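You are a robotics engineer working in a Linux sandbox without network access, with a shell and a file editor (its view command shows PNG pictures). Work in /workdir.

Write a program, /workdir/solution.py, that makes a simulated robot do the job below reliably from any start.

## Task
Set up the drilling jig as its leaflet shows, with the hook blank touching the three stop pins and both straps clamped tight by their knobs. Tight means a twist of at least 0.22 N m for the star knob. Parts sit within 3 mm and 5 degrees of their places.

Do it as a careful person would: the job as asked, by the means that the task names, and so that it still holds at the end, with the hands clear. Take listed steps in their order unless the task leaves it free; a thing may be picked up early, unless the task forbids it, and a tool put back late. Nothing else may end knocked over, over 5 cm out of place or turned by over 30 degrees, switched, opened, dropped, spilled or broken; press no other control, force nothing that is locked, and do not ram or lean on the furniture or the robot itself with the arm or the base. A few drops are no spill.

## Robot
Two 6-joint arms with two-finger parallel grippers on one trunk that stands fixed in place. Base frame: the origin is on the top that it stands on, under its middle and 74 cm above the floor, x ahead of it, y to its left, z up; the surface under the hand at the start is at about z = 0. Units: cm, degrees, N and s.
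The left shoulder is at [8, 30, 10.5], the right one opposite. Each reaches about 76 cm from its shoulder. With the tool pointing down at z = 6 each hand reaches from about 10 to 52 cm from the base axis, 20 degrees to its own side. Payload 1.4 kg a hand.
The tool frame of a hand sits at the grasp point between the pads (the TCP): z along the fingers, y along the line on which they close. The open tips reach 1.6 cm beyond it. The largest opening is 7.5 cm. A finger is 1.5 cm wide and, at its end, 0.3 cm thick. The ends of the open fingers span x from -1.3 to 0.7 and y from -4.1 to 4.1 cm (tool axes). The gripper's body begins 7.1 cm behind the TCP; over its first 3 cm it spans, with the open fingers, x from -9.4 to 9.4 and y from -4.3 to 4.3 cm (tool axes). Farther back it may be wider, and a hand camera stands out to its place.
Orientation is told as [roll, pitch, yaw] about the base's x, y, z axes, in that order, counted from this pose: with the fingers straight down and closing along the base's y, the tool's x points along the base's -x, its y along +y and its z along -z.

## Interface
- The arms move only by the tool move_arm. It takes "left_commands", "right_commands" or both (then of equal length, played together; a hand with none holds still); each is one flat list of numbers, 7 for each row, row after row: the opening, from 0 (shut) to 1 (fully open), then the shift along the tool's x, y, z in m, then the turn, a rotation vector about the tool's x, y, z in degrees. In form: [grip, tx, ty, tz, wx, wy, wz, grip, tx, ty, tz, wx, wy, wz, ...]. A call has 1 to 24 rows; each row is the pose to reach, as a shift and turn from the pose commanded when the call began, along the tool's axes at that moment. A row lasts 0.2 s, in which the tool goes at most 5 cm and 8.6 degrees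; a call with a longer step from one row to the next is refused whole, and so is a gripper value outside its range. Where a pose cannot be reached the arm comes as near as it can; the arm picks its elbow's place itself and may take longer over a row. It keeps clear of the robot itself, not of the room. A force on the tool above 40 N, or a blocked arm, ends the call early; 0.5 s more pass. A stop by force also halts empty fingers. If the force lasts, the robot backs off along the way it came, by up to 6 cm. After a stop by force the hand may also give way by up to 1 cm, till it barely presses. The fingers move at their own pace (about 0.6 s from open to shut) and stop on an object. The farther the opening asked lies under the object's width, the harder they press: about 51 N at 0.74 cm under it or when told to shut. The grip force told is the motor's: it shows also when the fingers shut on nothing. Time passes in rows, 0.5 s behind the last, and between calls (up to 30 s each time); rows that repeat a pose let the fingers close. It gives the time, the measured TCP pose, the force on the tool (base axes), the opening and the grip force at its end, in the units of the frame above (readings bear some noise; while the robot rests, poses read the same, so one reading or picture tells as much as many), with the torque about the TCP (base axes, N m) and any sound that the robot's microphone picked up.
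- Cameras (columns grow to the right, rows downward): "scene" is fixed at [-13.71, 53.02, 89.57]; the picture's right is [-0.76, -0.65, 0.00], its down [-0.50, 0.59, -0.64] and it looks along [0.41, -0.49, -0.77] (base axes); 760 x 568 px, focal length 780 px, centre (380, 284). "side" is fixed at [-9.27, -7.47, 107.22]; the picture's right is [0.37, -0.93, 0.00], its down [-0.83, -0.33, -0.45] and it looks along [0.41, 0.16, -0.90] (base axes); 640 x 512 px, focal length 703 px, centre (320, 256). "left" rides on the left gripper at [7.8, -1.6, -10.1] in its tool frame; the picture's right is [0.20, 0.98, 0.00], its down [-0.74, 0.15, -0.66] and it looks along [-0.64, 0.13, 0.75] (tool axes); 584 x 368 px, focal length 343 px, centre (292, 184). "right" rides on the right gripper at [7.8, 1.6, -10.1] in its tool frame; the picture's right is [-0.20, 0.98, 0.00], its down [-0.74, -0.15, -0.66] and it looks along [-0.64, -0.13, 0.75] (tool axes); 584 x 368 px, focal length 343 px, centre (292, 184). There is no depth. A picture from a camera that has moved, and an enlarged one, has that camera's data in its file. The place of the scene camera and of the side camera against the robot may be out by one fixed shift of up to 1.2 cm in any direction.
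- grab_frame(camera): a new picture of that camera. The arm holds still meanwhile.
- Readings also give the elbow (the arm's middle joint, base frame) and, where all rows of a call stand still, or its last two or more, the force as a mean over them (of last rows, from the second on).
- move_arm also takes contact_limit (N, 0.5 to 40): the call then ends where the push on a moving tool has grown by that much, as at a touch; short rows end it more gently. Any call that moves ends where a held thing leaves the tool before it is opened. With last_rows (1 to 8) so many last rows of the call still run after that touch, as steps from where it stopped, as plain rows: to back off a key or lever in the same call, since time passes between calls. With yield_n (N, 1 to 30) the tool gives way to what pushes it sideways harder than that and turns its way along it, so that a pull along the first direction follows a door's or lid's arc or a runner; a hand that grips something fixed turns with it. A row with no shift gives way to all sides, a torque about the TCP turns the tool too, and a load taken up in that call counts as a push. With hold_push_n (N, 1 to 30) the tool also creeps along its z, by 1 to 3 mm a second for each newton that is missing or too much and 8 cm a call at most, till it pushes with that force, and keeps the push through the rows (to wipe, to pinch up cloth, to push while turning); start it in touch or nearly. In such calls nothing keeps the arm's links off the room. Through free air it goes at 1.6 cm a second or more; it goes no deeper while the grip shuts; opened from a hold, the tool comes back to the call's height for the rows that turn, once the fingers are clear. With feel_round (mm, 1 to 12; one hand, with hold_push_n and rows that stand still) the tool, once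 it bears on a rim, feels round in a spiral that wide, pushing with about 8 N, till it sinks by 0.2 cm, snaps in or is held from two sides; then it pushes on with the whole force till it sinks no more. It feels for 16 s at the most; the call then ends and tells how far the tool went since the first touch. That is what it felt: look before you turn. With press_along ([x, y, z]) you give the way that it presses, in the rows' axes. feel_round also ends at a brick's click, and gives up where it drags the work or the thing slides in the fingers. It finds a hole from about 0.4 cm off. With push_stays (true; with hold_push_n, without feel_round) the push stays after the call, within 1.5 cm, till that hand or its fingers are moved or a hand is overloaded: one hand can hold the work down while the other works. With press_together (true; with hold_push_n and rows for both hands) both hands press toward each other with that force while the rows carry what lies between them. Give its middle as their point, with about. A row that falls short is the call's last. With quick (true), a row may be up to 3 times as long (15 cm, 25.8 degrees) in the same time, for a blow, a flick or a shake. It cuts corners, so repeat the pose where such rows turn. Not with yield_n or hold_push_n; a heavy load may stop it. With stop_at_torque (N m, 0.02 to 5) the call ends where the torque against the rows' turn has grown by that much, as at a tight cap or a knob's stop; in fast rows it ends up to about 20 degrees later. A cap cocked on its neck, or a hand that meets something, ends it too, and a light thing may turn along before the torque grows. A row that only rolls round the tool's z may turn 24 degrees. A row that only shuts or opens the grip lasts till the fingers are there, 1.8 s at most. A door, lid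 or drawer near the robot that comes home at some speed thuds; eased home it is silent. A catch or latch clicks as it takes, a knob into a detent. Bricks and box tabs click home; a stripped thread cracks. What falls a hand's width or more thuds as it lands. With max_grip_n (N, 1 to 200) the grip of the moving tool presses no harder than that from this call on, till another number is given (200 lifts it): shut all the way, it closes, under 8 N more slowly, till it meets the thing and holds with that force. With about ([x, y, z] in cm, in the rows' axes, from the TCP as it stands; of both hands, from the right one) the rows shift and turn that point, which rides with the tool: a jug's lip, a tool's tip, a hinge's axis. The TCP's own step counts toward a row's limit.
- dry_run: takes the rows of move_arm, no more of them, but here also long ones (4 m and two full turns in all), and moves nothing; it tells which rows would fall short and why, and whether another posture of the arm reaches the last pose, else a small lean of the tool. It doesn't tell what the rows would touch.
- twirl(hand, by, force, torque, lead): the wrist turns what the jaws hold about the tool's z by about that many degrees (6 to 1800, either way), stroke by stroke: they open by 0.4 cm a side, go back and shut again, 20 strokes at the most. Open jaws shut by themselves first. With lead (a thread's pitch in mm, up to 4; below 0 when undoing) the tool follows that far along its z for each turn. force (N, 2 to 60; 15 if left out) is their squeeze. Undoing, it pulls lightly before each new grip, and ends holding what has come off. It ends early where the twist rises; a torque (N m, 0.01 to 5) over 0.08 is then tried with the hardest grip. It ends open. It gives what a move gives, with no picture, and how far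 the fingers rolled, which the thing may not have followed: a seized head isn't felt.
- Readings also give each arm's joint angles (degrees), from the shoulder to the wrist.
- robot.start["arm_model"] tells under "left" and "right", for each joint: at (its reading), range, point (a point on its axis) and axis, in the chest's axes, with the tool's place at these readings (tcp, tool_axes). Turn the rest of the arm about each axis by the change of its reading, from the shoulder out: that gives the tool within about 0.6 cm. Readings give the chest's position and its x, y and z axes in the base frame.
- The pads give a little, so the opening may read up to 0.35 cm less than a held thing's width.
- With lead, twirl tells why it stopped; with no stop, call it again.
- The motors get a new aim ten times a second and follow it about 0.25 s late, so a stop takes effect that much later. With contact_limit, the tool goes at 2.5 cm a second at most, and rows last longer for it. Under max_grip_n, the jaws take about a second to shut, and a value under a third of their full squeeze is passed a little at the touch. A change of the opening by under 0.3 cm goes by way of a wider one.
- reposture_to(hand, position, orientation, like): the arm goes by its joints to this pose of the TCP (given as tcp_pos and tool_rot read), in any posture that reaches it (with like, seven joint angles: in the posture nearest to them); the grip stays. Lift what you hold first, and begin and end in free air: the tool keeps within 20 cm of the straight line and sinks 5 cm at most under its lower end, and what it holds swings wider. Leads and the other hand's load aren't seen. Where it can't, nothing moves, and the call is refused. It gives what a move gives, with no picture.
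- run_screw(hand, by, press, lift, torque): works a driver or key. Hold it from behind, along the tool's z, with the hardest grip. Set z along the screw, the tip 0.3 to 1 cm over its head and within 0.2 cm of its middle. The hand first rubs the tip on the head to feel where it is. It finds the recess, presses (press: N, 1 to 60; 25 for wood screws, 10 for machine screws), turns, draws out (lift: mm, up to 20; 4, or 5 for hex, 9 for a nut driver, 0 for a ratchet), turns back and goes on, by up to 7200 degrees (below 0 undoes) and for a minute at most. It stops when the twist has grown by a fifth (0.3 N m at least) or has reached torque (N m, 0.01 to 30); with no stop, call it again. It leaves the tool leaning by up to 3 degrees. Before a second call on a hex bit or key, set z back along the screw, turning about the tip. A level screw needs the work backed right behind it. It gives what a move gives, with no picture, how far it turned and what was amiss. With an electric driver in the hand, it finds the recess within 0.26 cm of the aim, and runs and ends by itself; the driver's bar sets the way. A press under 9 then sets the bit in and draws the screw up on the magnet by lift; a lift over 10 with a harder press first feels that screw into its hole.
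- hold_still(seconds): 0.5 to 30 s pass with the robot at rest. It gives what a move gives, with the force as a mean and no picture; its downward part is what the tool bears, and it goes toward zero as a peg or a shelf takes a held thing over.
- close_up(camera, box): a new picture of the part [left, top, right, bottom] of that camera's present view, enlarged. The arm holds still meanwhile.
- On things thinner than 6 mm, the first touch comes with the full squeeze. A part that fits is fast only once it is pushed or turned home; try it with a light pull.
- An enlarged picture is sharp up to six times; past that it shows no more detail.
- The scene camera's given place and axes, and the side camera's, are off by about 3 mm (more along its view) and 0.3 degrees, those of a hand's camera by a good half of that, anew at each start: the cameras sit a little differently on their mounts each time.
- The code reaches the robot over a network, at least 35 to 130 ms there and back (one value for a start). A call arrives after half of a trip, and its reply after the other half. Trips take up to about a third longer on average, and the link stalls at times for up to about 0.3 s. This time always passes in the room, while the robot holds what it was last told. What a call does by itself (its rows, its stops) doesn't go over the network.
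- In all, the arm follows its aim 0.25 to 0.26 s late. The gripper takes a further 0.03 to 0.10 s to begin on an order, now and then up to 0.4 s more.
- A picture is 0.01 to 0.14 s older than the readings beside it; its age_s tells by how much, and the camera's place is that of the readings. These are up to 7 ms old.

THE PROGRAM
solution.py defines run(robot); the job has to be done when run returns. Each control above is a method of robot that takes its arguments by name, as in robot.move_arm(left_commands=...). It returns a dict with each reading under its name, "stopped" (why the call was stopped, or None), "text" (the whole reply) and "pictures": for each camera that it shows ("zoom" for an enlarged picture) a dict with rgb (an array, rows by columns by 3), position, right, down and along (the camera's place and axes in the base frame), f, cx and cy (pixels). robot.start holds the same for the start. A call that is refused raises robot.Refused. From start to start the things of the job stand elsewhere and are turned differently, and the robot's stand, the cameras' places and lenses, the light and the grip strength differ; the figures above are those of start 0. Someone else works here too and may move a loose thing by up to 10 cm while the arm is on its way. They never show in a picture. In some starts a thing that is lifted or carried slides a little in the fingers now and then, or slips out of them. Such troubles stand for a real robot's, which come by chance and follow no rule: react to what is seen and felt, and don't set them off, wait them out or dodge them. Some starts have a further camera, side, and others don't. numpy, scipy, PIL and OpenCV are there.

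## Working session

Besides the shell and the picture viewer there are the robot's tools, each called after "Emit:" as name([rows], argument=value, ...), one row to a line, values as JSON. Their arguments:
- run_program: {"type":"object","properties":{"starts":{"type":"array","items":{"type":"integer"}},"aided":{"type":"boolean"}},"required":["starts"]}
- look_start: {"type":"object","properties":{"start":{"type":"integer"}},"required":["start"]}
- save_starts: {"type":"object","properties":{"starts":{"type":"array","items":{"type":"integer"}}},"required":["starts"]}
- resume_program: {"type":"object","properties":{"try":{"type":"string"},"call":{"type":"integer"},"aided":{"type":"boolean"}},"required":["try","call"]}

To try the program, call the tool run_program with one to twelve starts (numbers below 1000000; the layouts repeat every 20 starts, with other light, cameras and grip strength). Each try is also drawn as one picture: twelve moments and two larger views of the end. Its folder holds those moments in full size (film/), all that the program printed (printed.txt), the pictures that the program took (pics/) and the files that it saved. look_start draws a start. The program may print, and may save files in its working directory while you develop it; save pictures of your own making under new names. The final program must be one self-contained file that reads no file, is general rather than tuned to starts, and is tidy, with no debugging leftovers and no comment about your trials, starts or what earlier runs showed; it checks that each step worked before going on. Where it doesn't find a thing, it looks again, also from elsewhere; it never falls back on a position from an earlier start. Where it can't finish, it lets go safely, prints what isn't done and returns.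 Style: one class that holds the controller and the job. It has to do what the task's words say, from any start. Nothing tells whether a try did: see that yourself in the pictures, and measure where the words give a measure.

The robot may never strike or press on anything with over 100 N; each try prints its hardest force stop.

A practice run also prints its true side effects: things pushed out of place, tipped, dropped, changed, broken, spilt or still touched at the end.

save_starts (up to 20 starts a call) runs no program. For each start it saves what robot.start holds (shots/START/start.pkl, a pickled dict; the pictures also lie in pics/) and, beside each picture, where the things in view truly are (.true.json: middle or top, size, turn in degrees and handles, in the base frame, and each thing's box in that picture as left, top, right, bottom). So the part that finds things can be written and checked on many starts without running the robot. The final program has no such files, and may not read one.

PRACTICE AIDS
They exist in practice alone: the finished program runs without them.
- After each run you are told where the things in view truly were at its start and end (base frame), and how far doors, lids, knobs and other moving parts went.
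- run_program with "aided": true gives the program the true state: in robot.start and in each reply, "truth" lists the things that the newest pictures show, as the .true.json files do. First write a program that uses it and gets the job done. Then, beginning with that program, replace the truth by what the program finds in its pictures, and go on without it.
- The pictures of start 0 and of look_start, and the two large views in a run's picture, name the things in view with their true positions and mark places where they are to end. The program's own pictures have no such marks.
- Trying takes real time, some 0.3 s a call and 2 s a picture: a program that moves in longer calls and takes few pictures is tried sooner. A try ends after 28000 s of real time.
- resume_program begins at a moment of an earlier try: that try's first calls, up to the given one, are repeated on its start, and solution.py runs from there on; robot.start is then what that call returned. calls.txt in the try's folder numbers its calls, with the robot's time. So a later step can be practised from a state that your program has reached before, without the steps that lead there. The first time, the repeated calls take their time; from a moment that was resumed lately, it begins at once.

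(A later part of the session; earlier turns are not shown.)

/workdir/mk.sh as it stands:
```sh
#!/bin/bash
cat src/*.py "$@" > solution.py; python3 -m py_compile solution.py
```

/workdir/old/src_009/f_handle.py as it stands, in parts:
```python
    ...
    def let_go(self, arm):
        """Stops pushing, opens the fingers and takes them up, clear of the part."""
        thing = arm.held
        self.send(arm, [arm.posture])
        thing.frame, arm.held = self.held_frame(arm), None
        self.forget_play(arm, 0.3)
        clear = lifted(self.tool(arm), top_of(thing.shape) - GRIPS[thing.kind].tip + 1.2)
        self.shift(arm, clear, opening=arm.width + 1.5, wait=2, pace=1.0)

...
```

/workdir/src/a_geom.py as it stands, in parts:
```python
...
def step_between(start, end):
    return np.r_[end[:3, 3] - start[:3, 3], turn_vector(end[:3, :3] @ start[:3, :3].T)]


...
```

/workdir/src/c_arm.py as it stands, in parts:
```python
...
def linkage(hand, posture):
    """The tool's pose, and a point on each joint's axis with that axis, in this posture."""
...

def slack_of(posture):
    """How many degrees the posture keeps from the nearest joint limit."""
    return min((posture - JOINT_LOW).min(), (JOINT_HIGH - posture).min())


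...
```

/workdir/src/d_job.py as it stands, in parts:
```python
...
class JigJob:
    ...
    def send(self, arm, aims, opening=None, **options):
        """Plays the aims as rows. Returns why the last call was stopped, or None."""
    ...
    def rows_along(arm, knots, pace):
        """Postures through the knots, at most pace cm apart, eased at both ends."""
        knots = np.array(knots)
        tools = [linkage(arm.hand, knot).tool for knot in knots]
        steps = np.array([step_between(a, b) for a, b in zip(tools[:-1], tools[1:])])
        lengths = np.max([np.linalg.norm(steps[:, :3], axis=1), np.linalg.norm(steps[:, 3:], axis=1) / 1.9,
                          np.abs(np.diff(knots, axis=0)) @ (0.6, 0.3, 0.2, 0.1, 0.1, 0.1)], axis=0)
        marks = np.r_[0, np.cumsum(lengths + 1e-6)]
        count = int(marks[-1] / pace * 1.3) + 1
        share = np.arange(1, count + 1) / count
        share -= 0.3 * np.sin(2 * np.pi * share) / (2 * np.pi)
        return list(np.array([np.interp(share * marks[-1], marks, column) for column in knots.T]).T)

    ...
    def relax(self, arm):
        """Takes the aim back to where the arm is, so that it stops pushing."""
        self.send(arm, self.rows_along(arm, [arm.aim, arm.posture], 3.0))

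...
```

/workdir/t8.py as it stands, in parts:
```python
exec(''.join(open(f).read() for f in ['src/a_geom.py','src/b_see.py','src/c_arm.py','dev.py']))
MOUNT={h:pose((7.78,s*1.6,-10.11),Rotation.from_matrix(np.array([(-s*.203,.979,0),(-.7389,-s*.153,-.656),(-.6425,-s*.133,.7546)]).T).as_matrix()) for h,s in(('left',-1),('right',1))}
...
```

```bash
    def turn_knob(s,arm,knob,seat,first,last,*a,**k):
        r=super().turn_knob(arm,knob,seat,first,last,*a,**k); s.say('    turn %.0f %.0f'%(first,last),bool(r),'w',arm.width,'F',arm.force,'T',arm.torque,'lag %.1f'%(arm.aim-arm.posture)[5],'z %.2f'%knob.frame[2,3]); return r
    def screw(s,knob,seat):
        r=super().screw(knob,seat); s.say('SCREW',r,f2(knob.frame[:3,3]),s.true_of(knob)); s.SUM.append('screw:%s'%r); return r
    def confirm(s,view,part,widths):
        r=super().confirm(view,part,widths)
        if len(widths)>3: s.say('     confirm',part.kind,'%.2f (was %.2f)'%(r,part.support),f2(part.frame[:3,3]),'tilt %.0f'%tilt_of(part.frame),s.true_of(part)); s.snap('confirm',None,view,[part])
        return r
    def find(s,view,kind,frames):
        p=super().find(view,kind,frames); s.say('   find',view.camera,kind,p and '%.2f'%p.support); return p
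    def find_board(s,view):
        r=super().find_board(view); s.say('board',view.camera,'%.2f'%r.total,f2(r.frame[:2,3]),'%.2f'%yaw_of(r.frame)); return r
    def register(s,view):
        r=super().register(view); s.say('   register',view.camera,'%.2f'%r); s.snap('room',None,view); return r
    def true_of(s,thing,frame=None):
        c=[t for t in s.robot.truth or [] if t['name']==NAMES[thing.kind]]; frame=thing.frame if frame is None else frame
        if not c: return ''
        t=min(c,key=lambda t:np.linalg.norm(np.array(t['centre'][:2])-frame[:2,3]-s.shift_true())); return 'true%s y%d t%d z%s'%(f2(t['centre'][:2]-s.shift_true()),t['yaw'],t['tilt'],t['foot_top_z'][0])
    def shift_true(s):
        c=[t for t in s.robot.start.get('truth') or [] if 'template' in t['name']]
        return np.array(c[0]['centre'][:2])-TEMPLATE_REST-s.plate.frame[:2,3] if c else np.zeros(2)
    def dump(s):
        pickle.dump(s.LOG,open('log.pkl','wb')); pickle.dump(s.MOVES,open('moves.pkl','wb')); open('trace.txt','w').write('\n'.join(s.TEXT)+'\n')
        open('brief.txt','w').write('\n'.join(s.BRIEF+[' '.join(s.SUM)])+'\n'); _print(s.BRIEF[-1][:200] if s.BRIEF else '')
def run(robot):
    j=Dev(robot); j.SUM=[]; j.route=''
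    try: j.work()
    except Exception: j.say(traceback.format_exc(),loud=True); j.say('CRASH',loud=True)
    j.dump()
E
cat > mock.py <<'E'
# kinematic mock without pictures or contact: catches crashes and refused rows
import sys,pickle,os
from lay import truth
src=open('solution.py').read(); exec(src)
KINDS={'hook blank':('blank',90),'small drill bush':('small bush',0),'large drill bush':('large bush',0),'heel block':('block',90)}
class Mock:
    class Refused(Exception): pass
    def __init__(s,k):
        s.start=pickle.load(open(f'/workdir/shots/{k}/start.pkl','rb')); s.start['truth']=truth(k); s.t=0; s.rng=np.random.default_rng(k); s.closed={}; s.tq=0; s.turns={}
        s.cmd={h:pose(s.start[h+'_tcp_pos'],Rotation.from_euler('xyz',s.start[h+'_tool_rot'],degrees=True).as_matrix()@FINGERS_DOWN) for h in ARM_FOOT}
        s.q={h:posture_for(h,s.cmd[h]) for h in ARM_FOOT}; s.w={h:7.5 for h in ARM_FOOT}
    def reply(s):
        r=dict(stopped=None,text='',t=s.t)
        for h in ARM_FOOT:
            T=linkage(h,s.q[h]).tool
            r.update({h+'_tcp_pos':T[:3,3],h+'_tool_rot':Rotation.from_matrix(T[:3,:3]@FINGERS_DOWN).as_euler('xyz',degrees=True),h+'_grip_width':s.w[h],h+'_wrist_force':[0,0,0],h+'_wrist_torque':[0,0,s.tq]})
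        return r
    def move_arm(s,quick=False,**k):
        h=[h for h in ARM_FOOT if h+'_commands' in k][0]; rows=np.reshape(k[h+'_commands'],(-1,7)); assert len(rows)<=24; last=np.eye(4); C=s.cmd[h]; n=s.rng.normal(size=6)*[.05,.05,.05,.1,.1,.1]
        for r in rows:
            D=pose(r[1:4]*100,turn(r[4:])); d=step_between(last,D); last=D; m=3 if quick else 1
            assert np.linalg.norm(d[:3])<5*m and np.linalg.norm(d[3:])<8.6*m and 0<=r[0]<=1,(d,quick)
            s.cmd[h]=C@D; a=posture_for(h,nudged(s.cmd[h],n)); f=friction_of(a)*1.1; s.q[h]=np.clip(s.q[h],a-f,a+f)
        w=r[0]*7.5; s.tq=0
        if w==0:
            near=[t for t in Dev.JOB.things[2:] if np.linalg.norm(t.frame[:2,3]-s.cmd[h][:2,3])<4 and s.cmd[h][2,3]-t.frame[2,3]<5]
            if s.closed.get(h): w=s.w[h]
            if near and k.get('max_grip_n'):
                t=min(near,key=lambda t:np.linalg.norm(t.frame[:3,3]+Z*GRIPS[t.kind].tip-s.cmd[h][:3,3])); w=s.w[h] if s.closed.get(h) else GRIPS[t.kind].width-.1
                if t.kind=='knob' and quick and t.placed: t.frame=lifted(t.frame,-min(.2,t.frame[2,3]-KNOB_SEAT)); s.tq=.7*(t.frame[2,3]<KNOB_SEAT+.01)
        s.closed[h]=r[0]==0; s.w[h]=w; s.t+=len(rows)*.2+.5
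        return s.reply()
def look(s,arm,loose=(),view=None):
    s.robot.pic+=1; arm.doubt=arm.doubt*.3+np.diag(ERROR_SIZES**2)*.01
    for t in s.things: t.support,t.shown=0.9,50
    for t,_ in loose:
        if t.kind=='blank' and s.ground(t.frame[:3,3])>2: t.frame=s.on_plate(BLANK_X+.2*(s.robot.pic%3==0),-.2*(s.robot.pic%3==0))
    return Record(tool=s.tool(arm),sure=True,frame=np.eye(4),f=1,centre=0,result=Record(total=1,amount=np.ones(1),cost=0))
def survey(job):
    T=job.robot.truth; b=[t for t in T if 'template' in t['name']][0]['centre']; job.lay_out(flat_pose(b[0]-9.75,b[1]-26.5,0))
    for t in T:
        if t['name'] in KINDS:
            k,y=KINDS[t['name']]; job.things.append(job.new_part(k,job.resting(job.shapes[k],*t['centre'][:2],flat_pose(0,0,0,t['yaw']+y))))
    job.choose_rests()
    for a in job.arms: job.look(a)
JigJob.look=look; JigJob.survey=survey; JigJob.fit_held=lambda s,a,v,h,p:Record(hold=h,support=.9)
os.chdir('tmp')
for k in sys.argv[1:]:
    t0=time.process_time(); run(Mock(int(k))); _print(k,'cpu %.0f'%(time.process_time()-t0),'\n'.join(x[:600] for x in Dev.JOB.BRIEF[:-1][-5:]),' '.join(x.split('/')[0] for x in Dev.JOB.SUM if 'gap' not in x),flush=True)
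E
./mk.sh devlog.py; export OMP_NUM_THREADS=1 OPENBLAS_NUM_THREADS=1; (python3 mock.py 0 1 > tmp/o1 2>&1 & python3 mock.py 10 18 > tmp/o2 2>&1; wait); cat tmp/o1 tmp/o2 | tail -45 | cut -c1-400
```

```text
  File "<string>", line 1651, in attempt
  File "<string>", line 1836, in screw
  File "<string>", line 1609, in screw
  File "<string>", line 1814, in approach
  File "<string>", line 900, in approach
  File "<string>", line 888, in travel
  File "<string>", line 1796, in follow
  File "<string>", line 813, in follow
  File "<string>", line 1789, in send
  File "<string>", line 778, in send
  Fil pin:l0 pin:l0 pin:l0 bla:l0 tem:l0 sma:l0 lar:r13 blo:l0 blo:r7l0 str:l7 str:l13 kno:r0l0
141|65|325s CRASH
10 cpu 9 141|65|325s Traceback (most recent call last):
  File "<string>", line 1859, in run
  File "<string>", line 1749, in work
  File "<string>", line 1732, in steps
  File "<string>", line 1641, in clamp
  File "<string>", line 1651, in attempt
  File "<string>", line 1836, in screw
  File "<string>", line 1609, in screw
  File "<string>", line 1814, in approach
  File "<string>", line 900, in approach
  File "<string>", line 888, in travel
  File "<string>", line 1796, in follow
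  File "<string>", line 813, in follow
  File "<string>", line 1789, in send
  File "<string>", line 778, in send
  Fil pin:r0 pin:r0 pin:l0 bla:r13 tem:l19 sma:r0 lar:r0 blo:r0 blo:r19 str:r0 str:r0 kno:r0
133|65|272s CRASH
18 cpu 8 133|65|272s Traceback (most recent call last):
  File "<string>", line 1859, in run
  File "<string>", line 1749, in work
  File "<string>", line 1732, in steps
  File "<string>", line 1641, in clamp
  File "<string>", line 1651, in attempt
  File "<string>", line 1836, in screw
  File "<string>", line 1609, in screw
  File "<string>", line 1814, in approach
  File "<string>", line 900, in approach
  File "<string>", line 888, in travel
  File "<string>", line 1796, in follow
  File "<string>", line 813, in follow
  File "<string>", line 1789, in send
  File "<string>", line 778, in send
  Fil pin:l7 pin:l0 pin:l0 bla:l7 tem:l0 sma:r0 lar:r0 blo:r0 blo:r7 str:r0 str:r7 kno:r0
```

```bash
cd /workdir && tail -8 tmp/brief.txt | cut -c1-300; sed -n 770,780p solution.py
```

```text
  File "/workdir/mock.py", line 22, in move_arm
    assert np.linalg.norm(d[:3])<5*m and np.linalg.norm(d[3:])<8.6*m and 0<=r[0]<=1,(d,quick)
           ^^^^^^^^^^^^^^^^^^^^^^^^^^^^^^^^^^^^^^^^^^^^^^^^^^^^^^^^^^^^^^^^^^^^^^^^
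AssertionError: (array([-2.77207357e-01, -5.20257873e-01, -4.67963337e-03, -1.77595041e-02,
        1.06275471e-01, -8.73505000e+00]), False)

161|75|352s CRASH
pin:l0/1 pin:l0/1 pin:l0/1 bla:l0/0 gap[0.01 0.01 0.05] tem:l0/1 gap[0.01 0.01 0.05] sma:l0/1 lar:r13/1 blo:l0/1 blo:r7l0/1 gap[0.01 0.01 0.05] str:l7/1 str:l13/1 kno:r0l0/1
        arm.parked = False
        for first in range(0, len(aims), 24):
            back, rows, spin = inverse(linkage(arm.hand, arm.aim).tool), [], np.zeros(3)
            for aim in aims[first:first + 24]:
                step = back @ linkage(arm.hand, aim).tool
                last, spin = spin, turn_vector(step)
                spin = spin - 360 * unit(spin) if np.linalg.norm(spin - last) > 180 else spin
                rows += [arm.opening / FULL_OPENING, *step[:3, 3] / 100, *spin]
            reply = self.robot.move_arm(**{arm.hand + "_commands": [float(value) for value in rows]}, **options)
            self.note(reply)
            arm.aim = arm.posture if reply["stopped"] else aim
```

```bash
cd /workdir && cat > sub.py <<'E'
def sub(p,*pairs):
    p='/workdir/'+p; s=open(p).read()
    for a,b in pairs:
        assert s.count(a)==1,(p,a,s.count(a)); s=s.replace(a,b)
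    open(p,'w').write(s)
E
python3 - <<'E'
from sub import sub
sub('src/d_job.py',
('''        arm.parked = False
        for first''','''        arm.parked, limit = False, 3 if options.get("quick") else 1
        aims = [row for a, b in zip([arm.aim] + aims, aims)
                for row in np.linspace(a, b, int(way_length(arm.hand, a, b) / (4.3 * limit)) + 2)[1:]]
        for first'''),
('''        tools = [linkage(arm.hand, knot).tool for knot in knots]
        steps = np.array([step_between(a, b) for a, b in zip(tools[:-1], tools[1:])])
        lengths = np.max([np.linalg.norm(steps[:, :3], axis=1), np.linalg.norm(steps[:, 3:], axis=1) / 1.9,
                          np.abs(np.diff(knots, axis=0)) @ (0.6, 0.3, 0.2, 0.1, 0.1, 0.1)], axis=0)
        marks = np.r_[0, np.cumsum(lengths + 1e-6)]
''','''        marks = np.cumsum([0] + [way_length(arm.hand, a, b) + 1e-6 for a, b in zip(knots[:-1], knots[1:])])
'''),
('''        self.send(arm, self.rows_along(arm, [arm.aim, arm.posture], 3.0))''','''        self.send(arm, [arm.posture])'''))
sub('src/c_arm.py',
('''def slack_of(''','''def way_length(hand, start, end):
    """How long the way between two postures is; a turn of 1.9 degrees counts as a centimetre."""
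    step, turns = step_between(linkage(hand, start).tool, linkage(hand, end).tool), np.abs(end - start)
    return max(np.linalg.norm(step[:3]), max(np.linalg.norm(step[3:]), turns[5]) / 1.9, turns @ (0.6, 0.3, 0.2, 0.1, 0.1, 0.1))


def slack_of('''))
E
./mk.sh devlog.py; export OMP_NUM_THREADS=1 OPENBLAS_NUM_THREADS=1; (python3 mock.py 0 1 2 3 4 5 6 7 8 9 > tmp/o1 2>&1 & python3 mock.py 10 11 12 13 14 15 16 17 18 19 > tmp/o2 2>&1; wait); cat tmp/o1 tmp/o2 | tail -60 | cut -c1-250
```

```text
221|86|506s >> The jig is set up.
0 cpu 16  pin:l0 pin:l0 pin:l0 bla:l0 tem:l0 sma:r7 lar:l0 blo:r0 blo:r0l0 str:r0 str:r19 kno:r0 screw:True kno:r0l0 screw:True screw:True
222|91|510s >> The jig is set up.
1 cpu 19  pin:l0 pin:l0 pin:l0 bla:l0 tem:l0 sma:l0 lar:r13 blo:l0 blo:r7l0 str:l7 str:l13 kno:r0l0 screw:True kno:r0l0 screw:True screw:True
228|92|516s >> The jig is set up.
2 cpu 17  pin:l0 pin:l0 pin:l0 bla:l0 tem:l0 sma:l0 lar:l0 blo:r7 blo:r0l0 str:r7 str:l25 kno:r0l0 screw:True kno:r0l0 screw:True screw:True
225|91|516s >> The jig is set up.
3 cpu 21  pin:l0 pin:l0 pin:l0 bla:l0 tem:l0 sma:r19 lar:l0 blo:l13 blo:r0l0 str:l7 str:l13 kno:r0l0 screw:True kno:r0l0 screw:True screw:True
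223|86|519s >> The jig is set up.
4 cpu 18  pin:l0 pin:l0 pin:l0 bla:l0 tem:l0 sma:r7 lar:r0 blo:r0 blo:r0l0 str:r0 str:r19 kno:r0 screw:True kno:r0l0 screw:True screw:True
216|86|493s >> The jig is set up.
5 cpu 18  pin:l0 pin:l0 pin:l0 bla:l0 tem:l0 sma:l0 lar:r0 blo:r0 blo:r0l0 str:r0 str:r19 kno:r0 screw:True kno:r0l0 screw:True screw:True
203|81|457s >> The jig is set up.
6 cpu 13  pin:l0 pin:l0 pin:l0 bla:l0 tem:l0 sma:r0 lar:r0 blo:r0 blo:r7 str:r0 str:r7 kno:r0 screw:True kno:r0l0 screw:True screw:True
223|86|526s >> The jig is set up.
7 cpu 18  pin:l0 pin:l0 pin:l0 bla:l0 tem:l0 sma:r7 lar:l0 blo:r0 blo:r0l0 str:r0 str:r19 kno:r0 screw:True kno:r0l0 screw:True screw:True
225|86|522s >> The jig is set up.
8 cpu 17  pin:l0 pin:l0 pin:l0 bla:l0 tem:l0 sma:r0 lar:l0 blo:r0 blo:r0l0 str:r0 str:r19 kno:r0 screw:True kno:r0l0 screw:True screw:True
229|92|527s >> The jig is set up.
9 cpu 16  pin:l0 pin:l0 pin:l0 bla:l0 tem:l0 sma:l0 lar:r7 blo:r7 blo:r0l0 str:r7 str:l25 kno:r0l0 screw:True kno:r0l0 screw:True screw:True
190|76|454s >> The jig is set up.
10 cpu 11  pin:r0 pin:r0 pin:l0 bla:r13 tem:l19 sma:r0 lar:r0 blo:r0 blo:r19 str:r0 str:r0 kno:r0 screw:True kno:r0 screw:True screw:True
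222|86|518s >> The jig is set up.
11 cpu 18  pin:l0 pin:l0 pin:l0 bla:l0 tem:l0 sma:r-10 lar:l0 blo:r0 blo:r0l0 str:r0 str:r19 kno:r0 screw:True kno:r0l0 screw:True screw:True
198|81|453s >> The jig is set up.
12 cpu 13  pin:l0 pin:l0 pin:l0 bla:l0 tem:l0 sma:r0 lar:r0 blo:r0 blo:r19 str:r0 str:r-10 kno:r0 screw:True kno:r0l0 screw:True screw:True
201|81|457s >> The jig is set up.
13 cpu 11  pin:l0 pin:l0 pin:l0 bla:l0 tem:l0 sma:r7 lar:r0 blo:r0 blo:r25 str:r0 str:r19 kno:r0 screw:True kno:r0l0 screw:True screw:True
219|91|506s >> The jig is set up.
14 cpu 19  pin:l0 pin:l0 pin:l0 bla:l0 tem:l0 sma:r19 lar:r13 blo:r19 blo:r0l0 str:l7 str:l13 kno:r0l0 screw:True kno:r0l0 screw:True screw:True
216|86|492s >> The jig is set up.
15 cpu 17  pin:l0 pin:l0 pin:l0 bla:l0 tem:l0 sma:r7 lar:r0 blo:r7 blo:r0l0 str:r0 str:r19 kno:r0 screw:True kno:r0l0 screw:True screw:True
217|86|496s >> The jig is set up.
16 cpu 17  pin:l0 pin:l0 pin:l0 bla:l0 tem:l0 sma:r19 lar:r7 blo:r0 blo:r13l0 str:r0 str:r19 kno:r0 screw:True kno:r0l0 screw:True screw:True
133|60|309s >> Not done: heel blocks on their pegs; straps over the studs; knobs tight.
17 cpu 8 131|60|302s >> Cannot go on: the blank does not touch all three pins. pin:l0 pin:l0 pin:l0 bla:l0 tem:l0 sma:l19 lar:l0 blo:r19 blo:l19 push push push push push push
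185|76|402s >> The jig is set up.
18 cpu 11  pin:l7 pin:l0 pin:l0 bla:l7 tem:l0 sma:r0 lar:r0 blo:r0 blo:r7 str:r0 str:r7 kno:r0 screw:True kno:r0 screw:True screw:True
217|86|501s >> The jig is set up.
19 cpu 17  pin:l0 pin:l0 pin:l0 bla:l0 tem:l0 sma:r7 lar:r0 blo:r0 blo:r0l0 str:r0 str:r19 kno:r0 screw:True kno:r0l0 screw:True screw:True
```

```bash
cd /workdir && sed -i 's/^    ZOOM=0/    ZOOM=3/' devlog.py && ./mk.sh devlog.py
```

```text
(no output)
```

Emit:
run_program(starts=[0,1,2,3,4,5,6,7], aided=true)

```text
start 0: the program ran to its end; ended at 1166 s after 640 calls; force stops 0; side effects: none; picture: runs/010_start0/film.png
truly, at the start (base frame, cm): stop pin middle [26.0, 22.5, 3.5], turned -90.0 degrees; stop pin middle [26.0, 28.0, 3.5], turned -90.0 degrees; stop pin middle [26.0, 33.5, 3.5], turned -90.0 degrees; hook blank middle [34.5, 30.5, 2.2], turned -87.0 degrees; drilling template middle [44.5, 30.5, 2.5], turned -90.0 degrees; small drill bush middle [43.7, -13.4, 2.2], turned -9.0 degrees; large drill bush middle [17.8, 5.2, 1.0], turned -83.0 degrees; heel block middle [46.7, -20.4, 2.5], turned -56.0 degrees; clamp strap middle [31.8, -19.5, 2.7], turned 0.0 degrees; heel block middle [49.7, -30.7, 2.5], turned -140.0 degrees; clamp strap middle [38.6, -19.5, 2.7], turned 0.0 degrees; star knob middle [28.5, -31.5, 3.3], turned -90.0 degrees; star knob middle [37.5, -31.5, 3.3], turned -90.0 degrees; jig plate middle [34.7, 4.0, 4.4], turned -90.0 degrees; drilling jig project board middle [47.0, 4.0, 1.4], turned -90.0 degrees; drilling jig leaflet middle [63.2, 4.0, 14.5], turned -90.0 degrees
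truly, at the end (base frame, cm): stop pin middle [26.5, 0.0, 3.9], turned -133.0 degrees; stop pin middle [26.5, 8.0, 3.9], turned -135.0 degrees; stop pin middle [29.7, 13.5, 3.9], turned -137.0 degrees; hook blank middle [29.8, 4.0, 3.7], turned 90.0 degrees; drilling template middle [28.2, 4.1, 5.0], turned -89.0 degrees; small drill bush middle [29.3, 6.3, 5.7], turned -23.0 degrees; large drill bush middle [29.4, 1.8, 5.7], turned -67.0 degrees; heel block middle [40.5, -2.8, 4.1], turned -90.0 degrees; clamp strap middle [34.8, -2.9, 5.8], turned -90.0 degrees; heel block middle [40.5, 10.8, 4.1], turned 90.0 degrees; clamp strap middle [34.8, 10.7, 5.8], turned -90.0 degrees; star knob middle [34.9, 10.8, 7.6], turned 60.0 degrees; star knob middle [34.9, -2.8, 7.6], turned 23.0 degrees
640|121|1166s >> The jig is set up.

start 1: the program ran to its end; ended at 108 s after 66 calls; force stops 0; side effects: none; picture: runs/010_start1/film.png
truly, at the start (base frame, cm): stop pin middle [26.0, 32.5, 3.5], turned -90.0 degrees; stop pin middle [26.0, 38.0, 3.5], turned -90.0 degrees; stop pin middle [26.0, 43.5, 3.5], turned -90.0 degrees; hook blank middle [34.5, 40.5, 2.2], turned -87.0 degrees; drilling template middle [44.5, 40.5, 2.5], turned -90.0 degrees; small drill bush middle [21.9, 6.6, 2.2], turned 155.0 degrees; large drill bush middle [41.7, -26.8, 2.2], turned -176.0 degrees; heel block middle [50.1, -18.4, 2.5], turned -58.0 degrees; clamp strap middle [31.8, -9.5, 2.7], turned 0.0 degrees; heel block middle [17.3, -4.5, 1.9], turned 40.0 degrees; clamp strap middle [38.6, -9.5, 2.7], turned 0.0 degrees; star knob middle [28.5, -21.5, 3.3], turned -90.0 degrees; star knob middle [37.5, -21.5, 3.3], turned -90.0 degrees; jig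 plate middle [34.8, 14.0, 4.4], turned -90.0 degrees; drilling jig project board middle [47.0, 14.0, 1.4], turned -90.0 degrees; drilling jig leaflet middle [63.2, 14.0, 14.5], turned -90.0 degrees
truly, at the end (base frame, cm): stop pin middle [26.5, 10.0, 3.9], turned -135.0 degrees; stop pin middle [26.5, 18.0, 3.9], turned -135.0 degrees; hook blank middle [34.5, 40.5, 2.2], turned -87.0 degrees; drilling template middle [44.5, 40.5, 2.5], turned -90.0 degrees; small drill bush middle [21.9, 6.6, 2.2], turned 155.0 degrees; large drill bush middle [41.7, -26.8, 2.2], turned -176.0 degrees; heel block middle [50.1, -18.4, 2.5], turned -58.0 degrees; clamp strap middle [31.8, -9.5, 2.7], turned 0.0 degrees; heel block middle [17.3, -4.5, 1.9], turned 40.0 degrees; clamp strap middle [38.6, -9.5, 2.7], turned 0.0 degrees; star knob middle [28.5, -21.5, 3.3], turned -90.0 degrees; star knob middle [37.5, -21.5, 3.3], turned -90.0 degrees; jig plate middle [34.8, 14.0, 4.4], turned -90.0 degrees
66|30|108s >> Not done: stop pins in their holes; blank against the pins; template over the front pins; bushes in the template; heel blocks on their pegs; straps over the studs; knobs tight.

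start 2: the program ran to its end; ended at 1253 s after 706 calls; force stops 0; side effects: none; picture: runs/010_start2/film.png
truly, at the start (base frame, cm): stop pin middle [26.0, 27.5, 3.5], turned -90.0 degrees; stop pin middle [26.0, 33.0, 3.5], turned -90.0 degrees; stop pin middle [26.0, 38.5, 3.5], turned -90.0 degrees; hook blank middle [32.7, 35.6, 2.2], turned 102.0 degrees; drilling template middle [44.5, 35.5, 2.5], turned -90.0 degrees; small drill bush middle [19.9, -8.2, 1.0], turned -31.0 degrees; large drill bush middle [16.5, -3.0, 1.0], turned 41.0 degrees; heel block middle [48.6, -32.5, 2.5], turned 121.0 degrees; clamp strap middle [31.8, -14.5, 2.7], turned 0.0 degrees; heel block middle [46.5, -18.1, 2.5], turned -128.0 degrees; clamp strap middle [38.6, -14.5, 2.7], turned 0.0 degrees; star knob middle [28.5, -26.5, 3.3], turned -90.0 degrees; star knob middle [37.5, -26.5, 3.3], turned -90.0 degrees; jig plate middle [34.7, 9.0, 4.4], turned -90.0 degrees; drilling jig project board middle [47.0, 9.0, 1.4], turned -90.0 degrees; drilling jig leaflet middle [63.2, 9.0, 14.5], turned -90.0 degrees
truly, at the end (base frame, cm): stop pin middle [26.5, 5.0, 3.9], turned -135.0 degrees; stop pin middle [26.5, 13.0, 3.9], turned -135.0 degrees; stop pin middle [29.8, 18.6, 3.9], turned -136.0 degrees; hook blank middle [29.8, 9.1, 3.7], turned -90.0 degrees; drilling template middle [28.3, 9.0, 5.0], turned -90.0 degrees; small drill bush middle [29.5, 11.3, 5.7], turned -61.0 degrees; large drill bush middle [29.4, 6.7, 5.7], turned 84.0 degrees; heel block middle [40.5, 2.2, 4.1], turned 90.0 degrees; clamp strap middle [35.0, 2.2, 5.8], turned -90.0 degrees; heel block middle [40.5, 15.9, 4.1], turned 90.0 degrees; clamp strap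 middle [34.9, 15.9, 5.8], turned 90.0 degrees; star knob middle [34.9, 15.8, 7.6], turned 74.0 degrees; star knob middle [34.9, 2.2, 7.6], turned 17.0 degrees; jig plate middle [34.8, 9.0, 4.4], turned -90.0 degrees
706|140|1253s >> The jig is set up.

start 3: the program ran to its end; ended at 1115 s after 645 calls; force stops 0; side effects: none; picture: runs/010_start3/film.png
truly, at the start (base frame, cm): stop pin middle [26.0, 32.5, 3.5], turned -90.0 degrees; stop pin middle [26.0, 38.0, 3.5], turned -90.0 degrees; stop pin middle [26.0, 43.5, 3.5], turned -90.0 degrees; hook blank middle [34.5, 40.5, 2.2], turned -87.0 degrees; drilling template middle [44.5, 40.5, 2.5], turned -90.0 degrees; small drill bush middle [25.1, -26.3, 2.2], turned -167.0 degrees; large drill bush middle [18.6, 17.1, 1.0], turned 168.0 degrees; heel block middle [47.0, -18.9, 2.5], turned 26.0 degrees; clamp strap middle [31.8, -9.5, 2.7], turned 0.0 degrees; heel block middle [21.8, -19.3, 2.5], turned 12.0 degrees; clamp strap middle [38.6, -9.5, 2.7], turned 0.0 degrees; star knob middle [28.5, -21.5, 3.3], turned -90.0 degrees; star knob middle [37.5, -21.5, 3.3], turned -90.0 degrees; jig plate middle [34.7, 14.0, 4.4], turned -90.0 degrees; drilling jig project board middle [47.0, 14.0, 1.4], turned -90.0 degrees; drilling jig leaflet middle [63.2, 14.0, 14.5], turned -90.0 degrees
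truly, at the end (base frame, cm): stop pin middle [26.5, 18.0, 3.9], turned -135.0 degrees; stop pin middle [26.5, 10.0, 3.9], turned -166.0 degrees; stop pin middle [29.8, 23.6, 3.9], turned -150.0 degrees; hook blank middle [29.7, 14.1, 3.7], turned 90.0 degrees; drilling template middle [28.2, 14.0, 5.0], turned -90.0 degrees; small drill bush middle [29.4, 16.2, 5.7], turned -95.0 degrees; large drill bush middle [29.4, 11.7, 5.7], turned 153.0 degrees; heel block middle [40.5, 20.8, 4.1], turned -90.0 degrees; clamp strap middle [34.9, 7.3, 5.8], turned 90.0 degrees; heel block middle [40.5, 7.3, 4.1], turned 90.0 degrees; clamp strap middle [34.8, 20.9, 5.8], turned 90.0 degrees; star knob middle [34.9, 20.8, 7.6], turned 83.0 degrees; star knob middle [34.9, 7.2, 7.6], turned 57.0 degrees; jig plate middle [34.7, 14.0, 4.4], turned -90.0 degrees
645|128|1115s >> The jig is set up.

start 4: the program ran to its end; ended at 1154 s after 662 calls; force stops 0; side effects: none; picture: runs/010_start4/film.png
truly, at the start (base frame, cm): stop pin middle [26.0, 22.5, 3.5], turned -90.0 degrees; stop pin middle [26.0, 28.0, 3.5], turned -90.0 degrees; stop pin middle [26.0, 33.5, 3.5], turned -90.0 degrees; hook blank middle [33.1, 38.6, 2.2], turned -88.0 degrees; drilling template middle [44.5, 30.5, 2.5], turned -90.0 degrees; small drill bush middle [40.2, -36.8, 2.2], turned 49.0 degrees; large drill bush middle [49.9, -33.5, 2.2], turned 161.0 degrees; heel block middle [57.8, -27.2, 2.5], turned 5.0 degrees; clamp strap middle [31.8, -19.5, 2.7], turned 0.0 degrees; heel block middle [46.5, -21.3, 2.5], turned 170.0 degrees; clamp strap middle [38.6, -19.5, 2.7], turned 0.0 degrees; star knob middle [28.5, -31.5, 3.3], turned -90.0 degrees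; star knob middle [37.5, -31.5, 3.3], turned -90.0 degrees; jig plate middle [34.7, 4.0, 4.4], turned -90.0 degrees; drilling jig project board middle [47.0, 4.0, 1.4], turned -90.0 degrees; drilling jig leaflet middle [63.2, 4.0, 14.5], turned -90.0 degrees
truly, at the end (base frame, cm): stop pin middle [26.5, 0.0, 3.9], turned -135.0 degrees; stop pin middle [29.7, 13.5, 3.9], turned -123.0 degrees; stop pin middle [26.5, 8.0, 3.9], turned -149.0 degrees; hook blank middle [29.7, 4.0, 3.7], turned 90.0 degrees; drilling template middle [28.2, 4.0, 5.0], turned -90.0 degrees; small drill bush middle [29.4, 6.2, 5.7], turned 108.0 degrees; large drill bush middle [29.4, 1.7, 5.7], turned 173.0 degrees; heel block middle [40.5, 10.8, 4.1], turned 90.0 degrees; clamp strap middle [34.9, -2.8, 5.8], turned -90.0 degrees; heel block middle [40.5, -2.8, 4.1], turned 90.0 degrees; clamp strap middle [34.8, 10.7, 5.8], turned -90.0 degrees; star knob middle [34.9, -2.8, 7.6], turned 17.0 degrees; star knob middle [34.9, 10.8, 7.6], turned 65.0 degrees
662|133|1154s >> The jig is set up.

start 5: the program ran to its end; ended at 1129 s after 649 calls; force stops 0; side effects: none; picture: runs/010_start5/film.png
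truly, at the start (base frame, cm): stop pin middle [26.0, 22.5, 3.5], turned -90.0 degrees; stop pin middle [26.0, 28.0, 3.5], turned -90.0 degrees; stop pin middle [26.0, 33.5, 3.5], turned -90.0 degrees; hook blank middle [35.8, 31.7, 2.2], turned -83.0 degrees; drilling template middle [44.5, 30.5, 2.5], turned -90.0 degrees; small drill bush middle [21.1, 4.4, 2.2], turned -99.0 degrees; large drill bush middle [25.4, -18.4, 2.2], turned 14.0 degrees; heel block middle [46.1, -21.8, 2.5], turned 128.0 degrees; clamp strap middle [31.8, -19.5, 2.7], turned 0.0 degrees; heel block middle [27.0, -41.2, 2.1], turned -39.0 degrees; clamp strap middle [38.6, -19.5, 2.7], turned 0.0 degrees; star knob middle [28.5, -31.5, 3.3], turned -90.0 degrees; star knob middle [37.5, -31.5, 3.3], turned -90.0 degrees; jig plate middle [34.7, 4.0, 4.4], turned -90.0 degrees; drilling jig project board middle [47.0, 4.0, 1.4], turned -90.0 degrees; drilling jig leaflet middle [63.2, 4.0, 14.5], turned -90.0 degrees
truly, at the end (base frame, cm): stop pin middle [26.5, 8.0, 3.9], turned -122.0 degrees; stop pin middle [29.7, 13.6, 3.9], turned -121.0 degrees; stop pin middle [26.5, 0.0, 3.9], turned -163.0 degrees; hook blank middle [29.8, 4.1, 3.7], turned -90.0 degrees; drilling template middle [28.1, 4.0, 5.0], turned -90.0 degrees; small drill bush middle [29.3, 6.3, 5.7], turned -129.0 degrees; large drill bush middle [29.3, 1.8, 5.7], turned -8.0 degrees; heel block middle [40.4, -2.8, 4.1], turned 90.0 degrees; clamp strap middle [34.9, -2.7, 5.8], turned -90.0 degrees; heel block middle [40.5, 10.8, 4.1], turned 90.0 degrees; clamp strap middle [34.8, 10.7, 5.8], turned 90.0 degrees; star knob middle [34.9, 10.8, 7.6], turned 64.0 degrees; star knob middle [34.9, -2.8, 7.6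], turned 22.0 degrees
649|127|1129s >> The jig is set up.

start 6: the program ran to its end; ended at 913 s after 502 calls; force stops 0; side effects: none; picture: runs/010_start6/film.png
truly, at the start (base frame, cm): stop pin middle [21.0, 17.5, 3.5], turned -90.0 degrees; stop pin middle [21.0, 23.0, 3.5], turned -90.0 degrees; stop pin middle [21.0, 28.5, 3.5], turned -90.0 degrees; hook blank middle [28.8, 33.6, 2.2], turned -68.0 degrees; drilling template middle [39.5, 25.5, 2.5], turned -90.0 degrees; small drill bush middle [45.9, -14.4, 2.2], turned 110.0 degrees; large drill bush middle [31.9, -46.4, 1.0], turned 104.0 degrees; heel block middle [43.0, -21.0, 2.5], turned -94.0 degrees; clamp strap middle [26.8, -24.5, 2.7], turned 0.0 degrees; heel block middle [46.7, -34.6, 2.5], turned 146.0 degrees; clamp strap middle [33.6, -24.5, 2.7], turned 0.0 degrees; star knob middle [23.5, -36.5, 3.3], turned -90.0 degrees; star knob middle [32.5, -36.5, 3.3], turned -90.0 degrees; drilling jig project board middle [42.0, -1.0, 1.4], turned -90.0 degrees; jig plate middle [29.7, -1.0, 4.4], turned -90.0 degrees; drilling jig leaflet middle [58.2, -1.0, 14.5], turned -90.0 degrees
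truly, at the end (base frame, cm): stop pin middle [24.8, 8.5, 3.9], turned -91.0 degrees; stop pin middle [21.5, -5.0, 3.9], turned -135.0 degrees; stop pin middle [21.5, 3.0, 3.9], turned -149.0 degrees; hook blank middle [24.7, -1.0, 3.7], turned -90.0 degrees; drilling template middle [23.2, -1.1, 5.0], turned -90.0 degrees; small drill bush middle [24.4, 1.2, 5.7], turned 82.0 degrees; large drill bush middle [24.4, -3.3, 5.7], turned -151.0 degrees; heel block middle [34.1, 5.7, 4.1], turned -90.0 degrees; clamp strap middle [29.8, -7.8, 5.8], turned -90.0 degrees; heel block middle [35.5, -7.9, 4.1], turned 90.0 degrees; clamp strap middle [29.8, 5.7, 5.8], turned -90.0 degrees; star knob middle [29.9, 5.8, 7.6], turned 6.0 degrees; star knob middle [29.9, -7.8, 7.6], turned 12.0 degrees
502|116|913s >> The jig is set up.

start 7: the program ran to its end; ended at 933 s after 477 calls; force stops 0; side effects: none; picture: runs/010_start7/film.png
truly, at the start (base frame, cm): stop pin middle [26.0, 22.5, 3.5], turned -90.0 degrees; stop pin middle [26.0, 28.0, 3.5], turned -90.0 degrees; stop pin middle [26.0, 33.5, 3.5], turned -90.0 degrees; hook blank middle [31.8, 35.1, 2.2], turned -91.0 degrees; drilling template middle [44.5, 30.5, 2.5], turned -90.0 degrees; small drill bush middle [54.6, -29.6, 2.2], turned -127.0 degrees; large drill bush middle [18.4, 8.4, 1.0], turned -95.0 degrees; heel block middle [18.3, -20.3, 2.0], turned 24.0 degrees; clamp strap middle [31.8, -19.5, 2.7], turned 0.0 degrees; heel block middle [48.3, -33.6, 2.5], turned -176.0 degrees; clamp strap middle [38.6, -19.5, 2.7], turned 0.0 degrees; star knob middle [28.5, -31.5, 3.3], turned -90.0 degrees; star knob middle [37.5, -31.5, 3.3], turned -90.0 degrees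; jig plate middle [34.7, 4.0, 4.4], turned -90.0 degrees; drilling jig project board middle [47.0, 4.0, 1.4], turned -90.0 degrees; drilling jig leaflet middle [63.2, 4.0, 14.5], turned -90.0 degrees
truly, at the end (base frame, cm): stop pin middle [29.7, 13.6, 3.9], turned -104.0 degrees; stop pin middle [26.5, 8.0, 3.9], turned -136.0 degrees; stop pin middle [26.5, 0.0, 3.9], turned -166.0 degrees; hook blank middle [29.7, 4.0, 3.7], turned 90.0 degrees; drilling template middle [28.2, 4.1, 5.0], turned -90.0 degrees; small drill bush middle [29.4, 6.3, 5.7], turned -66.0 degrees; large drill bush middle [29.4, 1.8, 5.7], turned -125.0 degrees; heel block middle [40.6, -2.8, 4.1], turned -90.0 degrees; clamp strap middle [34.9, -2.8, 5.8], turned -90.0 degrees; heel block middle [40.6, 10.8, 4.1], turned 90.0 degrees; clamp strap middle [34.8, 10.7, 5.8], turned -90.0 degrees; star knob middle [34.9, 10.8, 7.6], turned 63.0 degrees; star knob middle [34.9, -2.8, 7.6], turned 8.0 degrees
477|127|933s >> The jig is set up.
```

```bash
cd /workdir && for s in 0 1 2 3 4 5 6 7; do echo "--- $s"; cut -c1-420 runs/010_start$s/brief.txt; done
```

```text
--- 0
24|16|43s    held pin 0.46 d [0.00 0.00 0.00 -0.03 0.00 0.00] w 0.89 true[27.54 -0.33] y-135 t1 z5.2 [27.50 -0.27 5.29]
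67|28|109s >> Trouble: the blank is not where it was.
122|49|202s >> Trouble: the small bush is not where it was.
640|121|1166s >> The jig is set up.
pin:l0/2 pin:l0/2 pin:l0/2 bla:l0l0/0 gap[0.01 -0.01 -0.01] tem:l0/3 gap[0.02 0.00 -0.03] sma:r0r0/1 lar:l0/5 blo:r0/1 blo:r0l0/1 gap[0.03 0.03 -0.02] str:r0/1 str:r19/5 kno:r0/2 screw:True kno:r0l0/1 screw:True screw:True
--- 1
18|16|34s >> Trouble: the pin is not where it was.
61|30|91s >> Trouble: no hand can take the pin to its place.
63|30|95s >> Trouble: no hand can take the pin to its place.
65|30|99s >> Trouble: no hand can take the pin to its place.
65|30|99s >> Trouble: no hand can take the pin to its place.
65|30|99s >> Trouble: no hand can take the pin to its place.
65|30|99s >> Trouble: no hand can take the pin to its place.
65|30|99s >> Trouble: no hand can take the pin to its place.
65|30|99s >> Cannot go on: the pin will not go to its place.
66|30|108s >> Not done: stop pins in their holes; blank against the pins; template over the front pins; bushes in the template; heel blocks on their pegs; straps over the studs; knobs tight.
pin:l0l0/3 pin:l0/2
--- 2
85|39|140s    held blank 0.85 d [0.02 0.01 0.31 -0.06 -0.91 -0.10] w 5.43 true[30.54 9.32] y-90 t1 z6.9 [30.54 9.18 7.01]
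141|62|214s    held large bush 0.84 d [-0.14 0.02 0.36 -0.04 1.12 -0.00] w 2.04 true[30.04 6.82] y83 t0 z6.7 [30.18 6.80 6.45]
213|75|356s >> Trouble: the block does not go in.
258|88|434s    held block 0.62 d [-0.11 -0.00 0.65 0.20 -2.25 -0.23] w 5.09 true[41.54 16.02] y90 t3 z3.7 [41.71 16.07 3.83]
578|125|992s >> Trouble: the knob is not where it was.
706|140|1253s >> The jig is set up.
pin:l0/4 pin:l0/1 pin:l0/1 bla:l0/0 gap[0.03 0.04 -0.01] tem:l0/1 gap[0.02 0.02 -0.01] sma:l0/1 lar:l0/6 blo:r7/41 blo:r0l0/2 gap[0.03 0.03 -0.00] str:r0/5 str:l25/1 kno:r0/7 screw:True kno:r0l0l0/1 screw:True screw:True
--- 3
31|19|51s >> Trouble: the pin is not where it was.
645|128|1115s >> The jig is set up.
pin:l0/1 pin:l0/3 pin:l0/2 bla:l0/0 gap[-0.02 -0.00 -0.01] tem:l0/1 gap[-0.02 -0.00 -0.02] sma:r19/5 lar:l0/5 blo:l19/1 blo:r0l0/2 gap[-0.03 -0.00 -0.02] str:l7/1 str:l13/1 kno:r0l0/1 screw:True kno:r0l0/1 screw:True screw:True
--- 4
39|28|65s    held pin 0.46 d [-0.00 -0.00 -0.00 -0.03 0.00 -0.00] w 0.89 true[26.42 0.35] y-135 t0 z5.1 [26.39 0.40 5.13]
197|80|303s    held block 0.31 d [0.01 -0.06 0.04 -0.83 -0.82 1.52] w 5.17 true[56.82 -26.95] y4 t1 z1.6 [57.22 -26.88 1.93]
200|81|313s    held block 0.37 d [-0.00 -0.03 0.00 -0.60 0.00 0.51] w 5.17 true[14.22 0.45] y1 t9 z0.0 [14.51 0.43 0.53]
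662|133|1154s >> The jig is set up.
pin:l0/3 pin:l0/1 pin:l0/2 bla:l0/0 gap[0.03 0.05 -0.02] push gap[-0.03 -0.05 -0.01] tem:l0/1 gap[-0.04 -0.05 -0.03] sma:r7/1 lar:r0/2 blo:r7/1 blo:r0l0/1 gap[-0.07 -0.07 -0.06] str:r0/1 str:r19/6 kno:r0/5 screw:True kno:r0l0/7 screw:True screw:True
--- 5
32|24|60s    held pin 0.81 d [0.16 -0.00 0.24 0.04 0.25 -0.00] w 0.89 true[25.57 34.16] y-86 t1 z3.2 [25.48 34.08 3.40]
93|41|151s    held blank 0.88 d [-0.07 -0.01 0.80 0.05 -1.92 -0.18] w 5.43 true[29.37 4.76] y-90 t2 z6.1 [29.36 4.71 6.29]
233|89|370s    held strap 0.90 d [0.14 0.01 0.31 0.19 -0.58 0.17] w 2.15 true[34.77 -2.44] y-90 t2 z8.5 [34.67 -2.40 8.88]
649|127|1129s >> The jig is set up.
pin:l0/6 pin:l0/2 pin:l0/2 bla:l0/0 gap[-0.03 -0.03 -0.02] tem:l0/1 gap[-0.02 -0.02 -0.04] sma:l0/5 lar:r0/1 blo:r0/1 blo:r0l0/2 gap[0.03 0.03 -0.02] str:r0/1 str:r-10/5 kno:r0/13 screw:True kno:r0l0/1 screw:True screw:True
--- 6
71|32|122s    ! {} ['heard: thud', 'stopped in row 19 (left hand): the held thing left the tool; the commanded pose is now the measured one'] 0.0 7.5
71|32|122s >> Trouble: the blank has slipped out of the fingers.
75|34|131s >> Trouble: the blank is not where it was.
136|57|220s    held small bush 0.79 d [-0.40 -0.00 0.54 0.05 -1.93 -0.00] w 1.57 true[45.08 -14.02] y111 t1 z2.4 [45.09 -13.88 2.18]
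186|72|297s    held block 0.63 d [-0.39 0.02 1.65 -0.29 0.08 -0.61] w 5.15 true[41.68 -20.72] y-93 t0 z1.2 [43.05 -20.78 1.18]
502|116|913s >> The jig is set up.
pin:l0/1 pin:l0/1 pin:l0/2 bla:l0l0l0/0 gap[-0.00 -0.04 -0.00] tem:l0/1 gap[-0.02 -0.03 -0.02] sma:r0/1 lar:r0/1 blo:r0/1 blo:r13/1 gap[-0.01 -0.03 -0.02] str:r0/1 str:r13/1 kno:r0/1 screw:True kno:r0l0/1 screw:True screw:True
--- 7
182|66|302s >> Trouble: the block is not where it was.
215|77|361s    held block 0.83 d [-0.11 -0.00 0.53 -0.13 -2.28 -0.02] w 5.06 true[14.12 4.28] y0 t3 z1.0 [14.19 4.46 1.00]
477|127|933s >> The jig is set up.
pin:l0/2 pin:l0/13 pin:l0/2 bla:l0/0 gap[0.09 0.09 -0.01] push gap[-0.05 -0.04 0.03] tem:l0/1 gap[-0.05 -0.05 0.01] sma:r13/1 lar:l0/6 blo:r7r7/1 blo:r0l0/1 gap[-0.09 -0.07 0.02] str:r0/1 str:r19/1 kno:r0/7 screw:True kno:r0l0/6 screw:True screw:True
```

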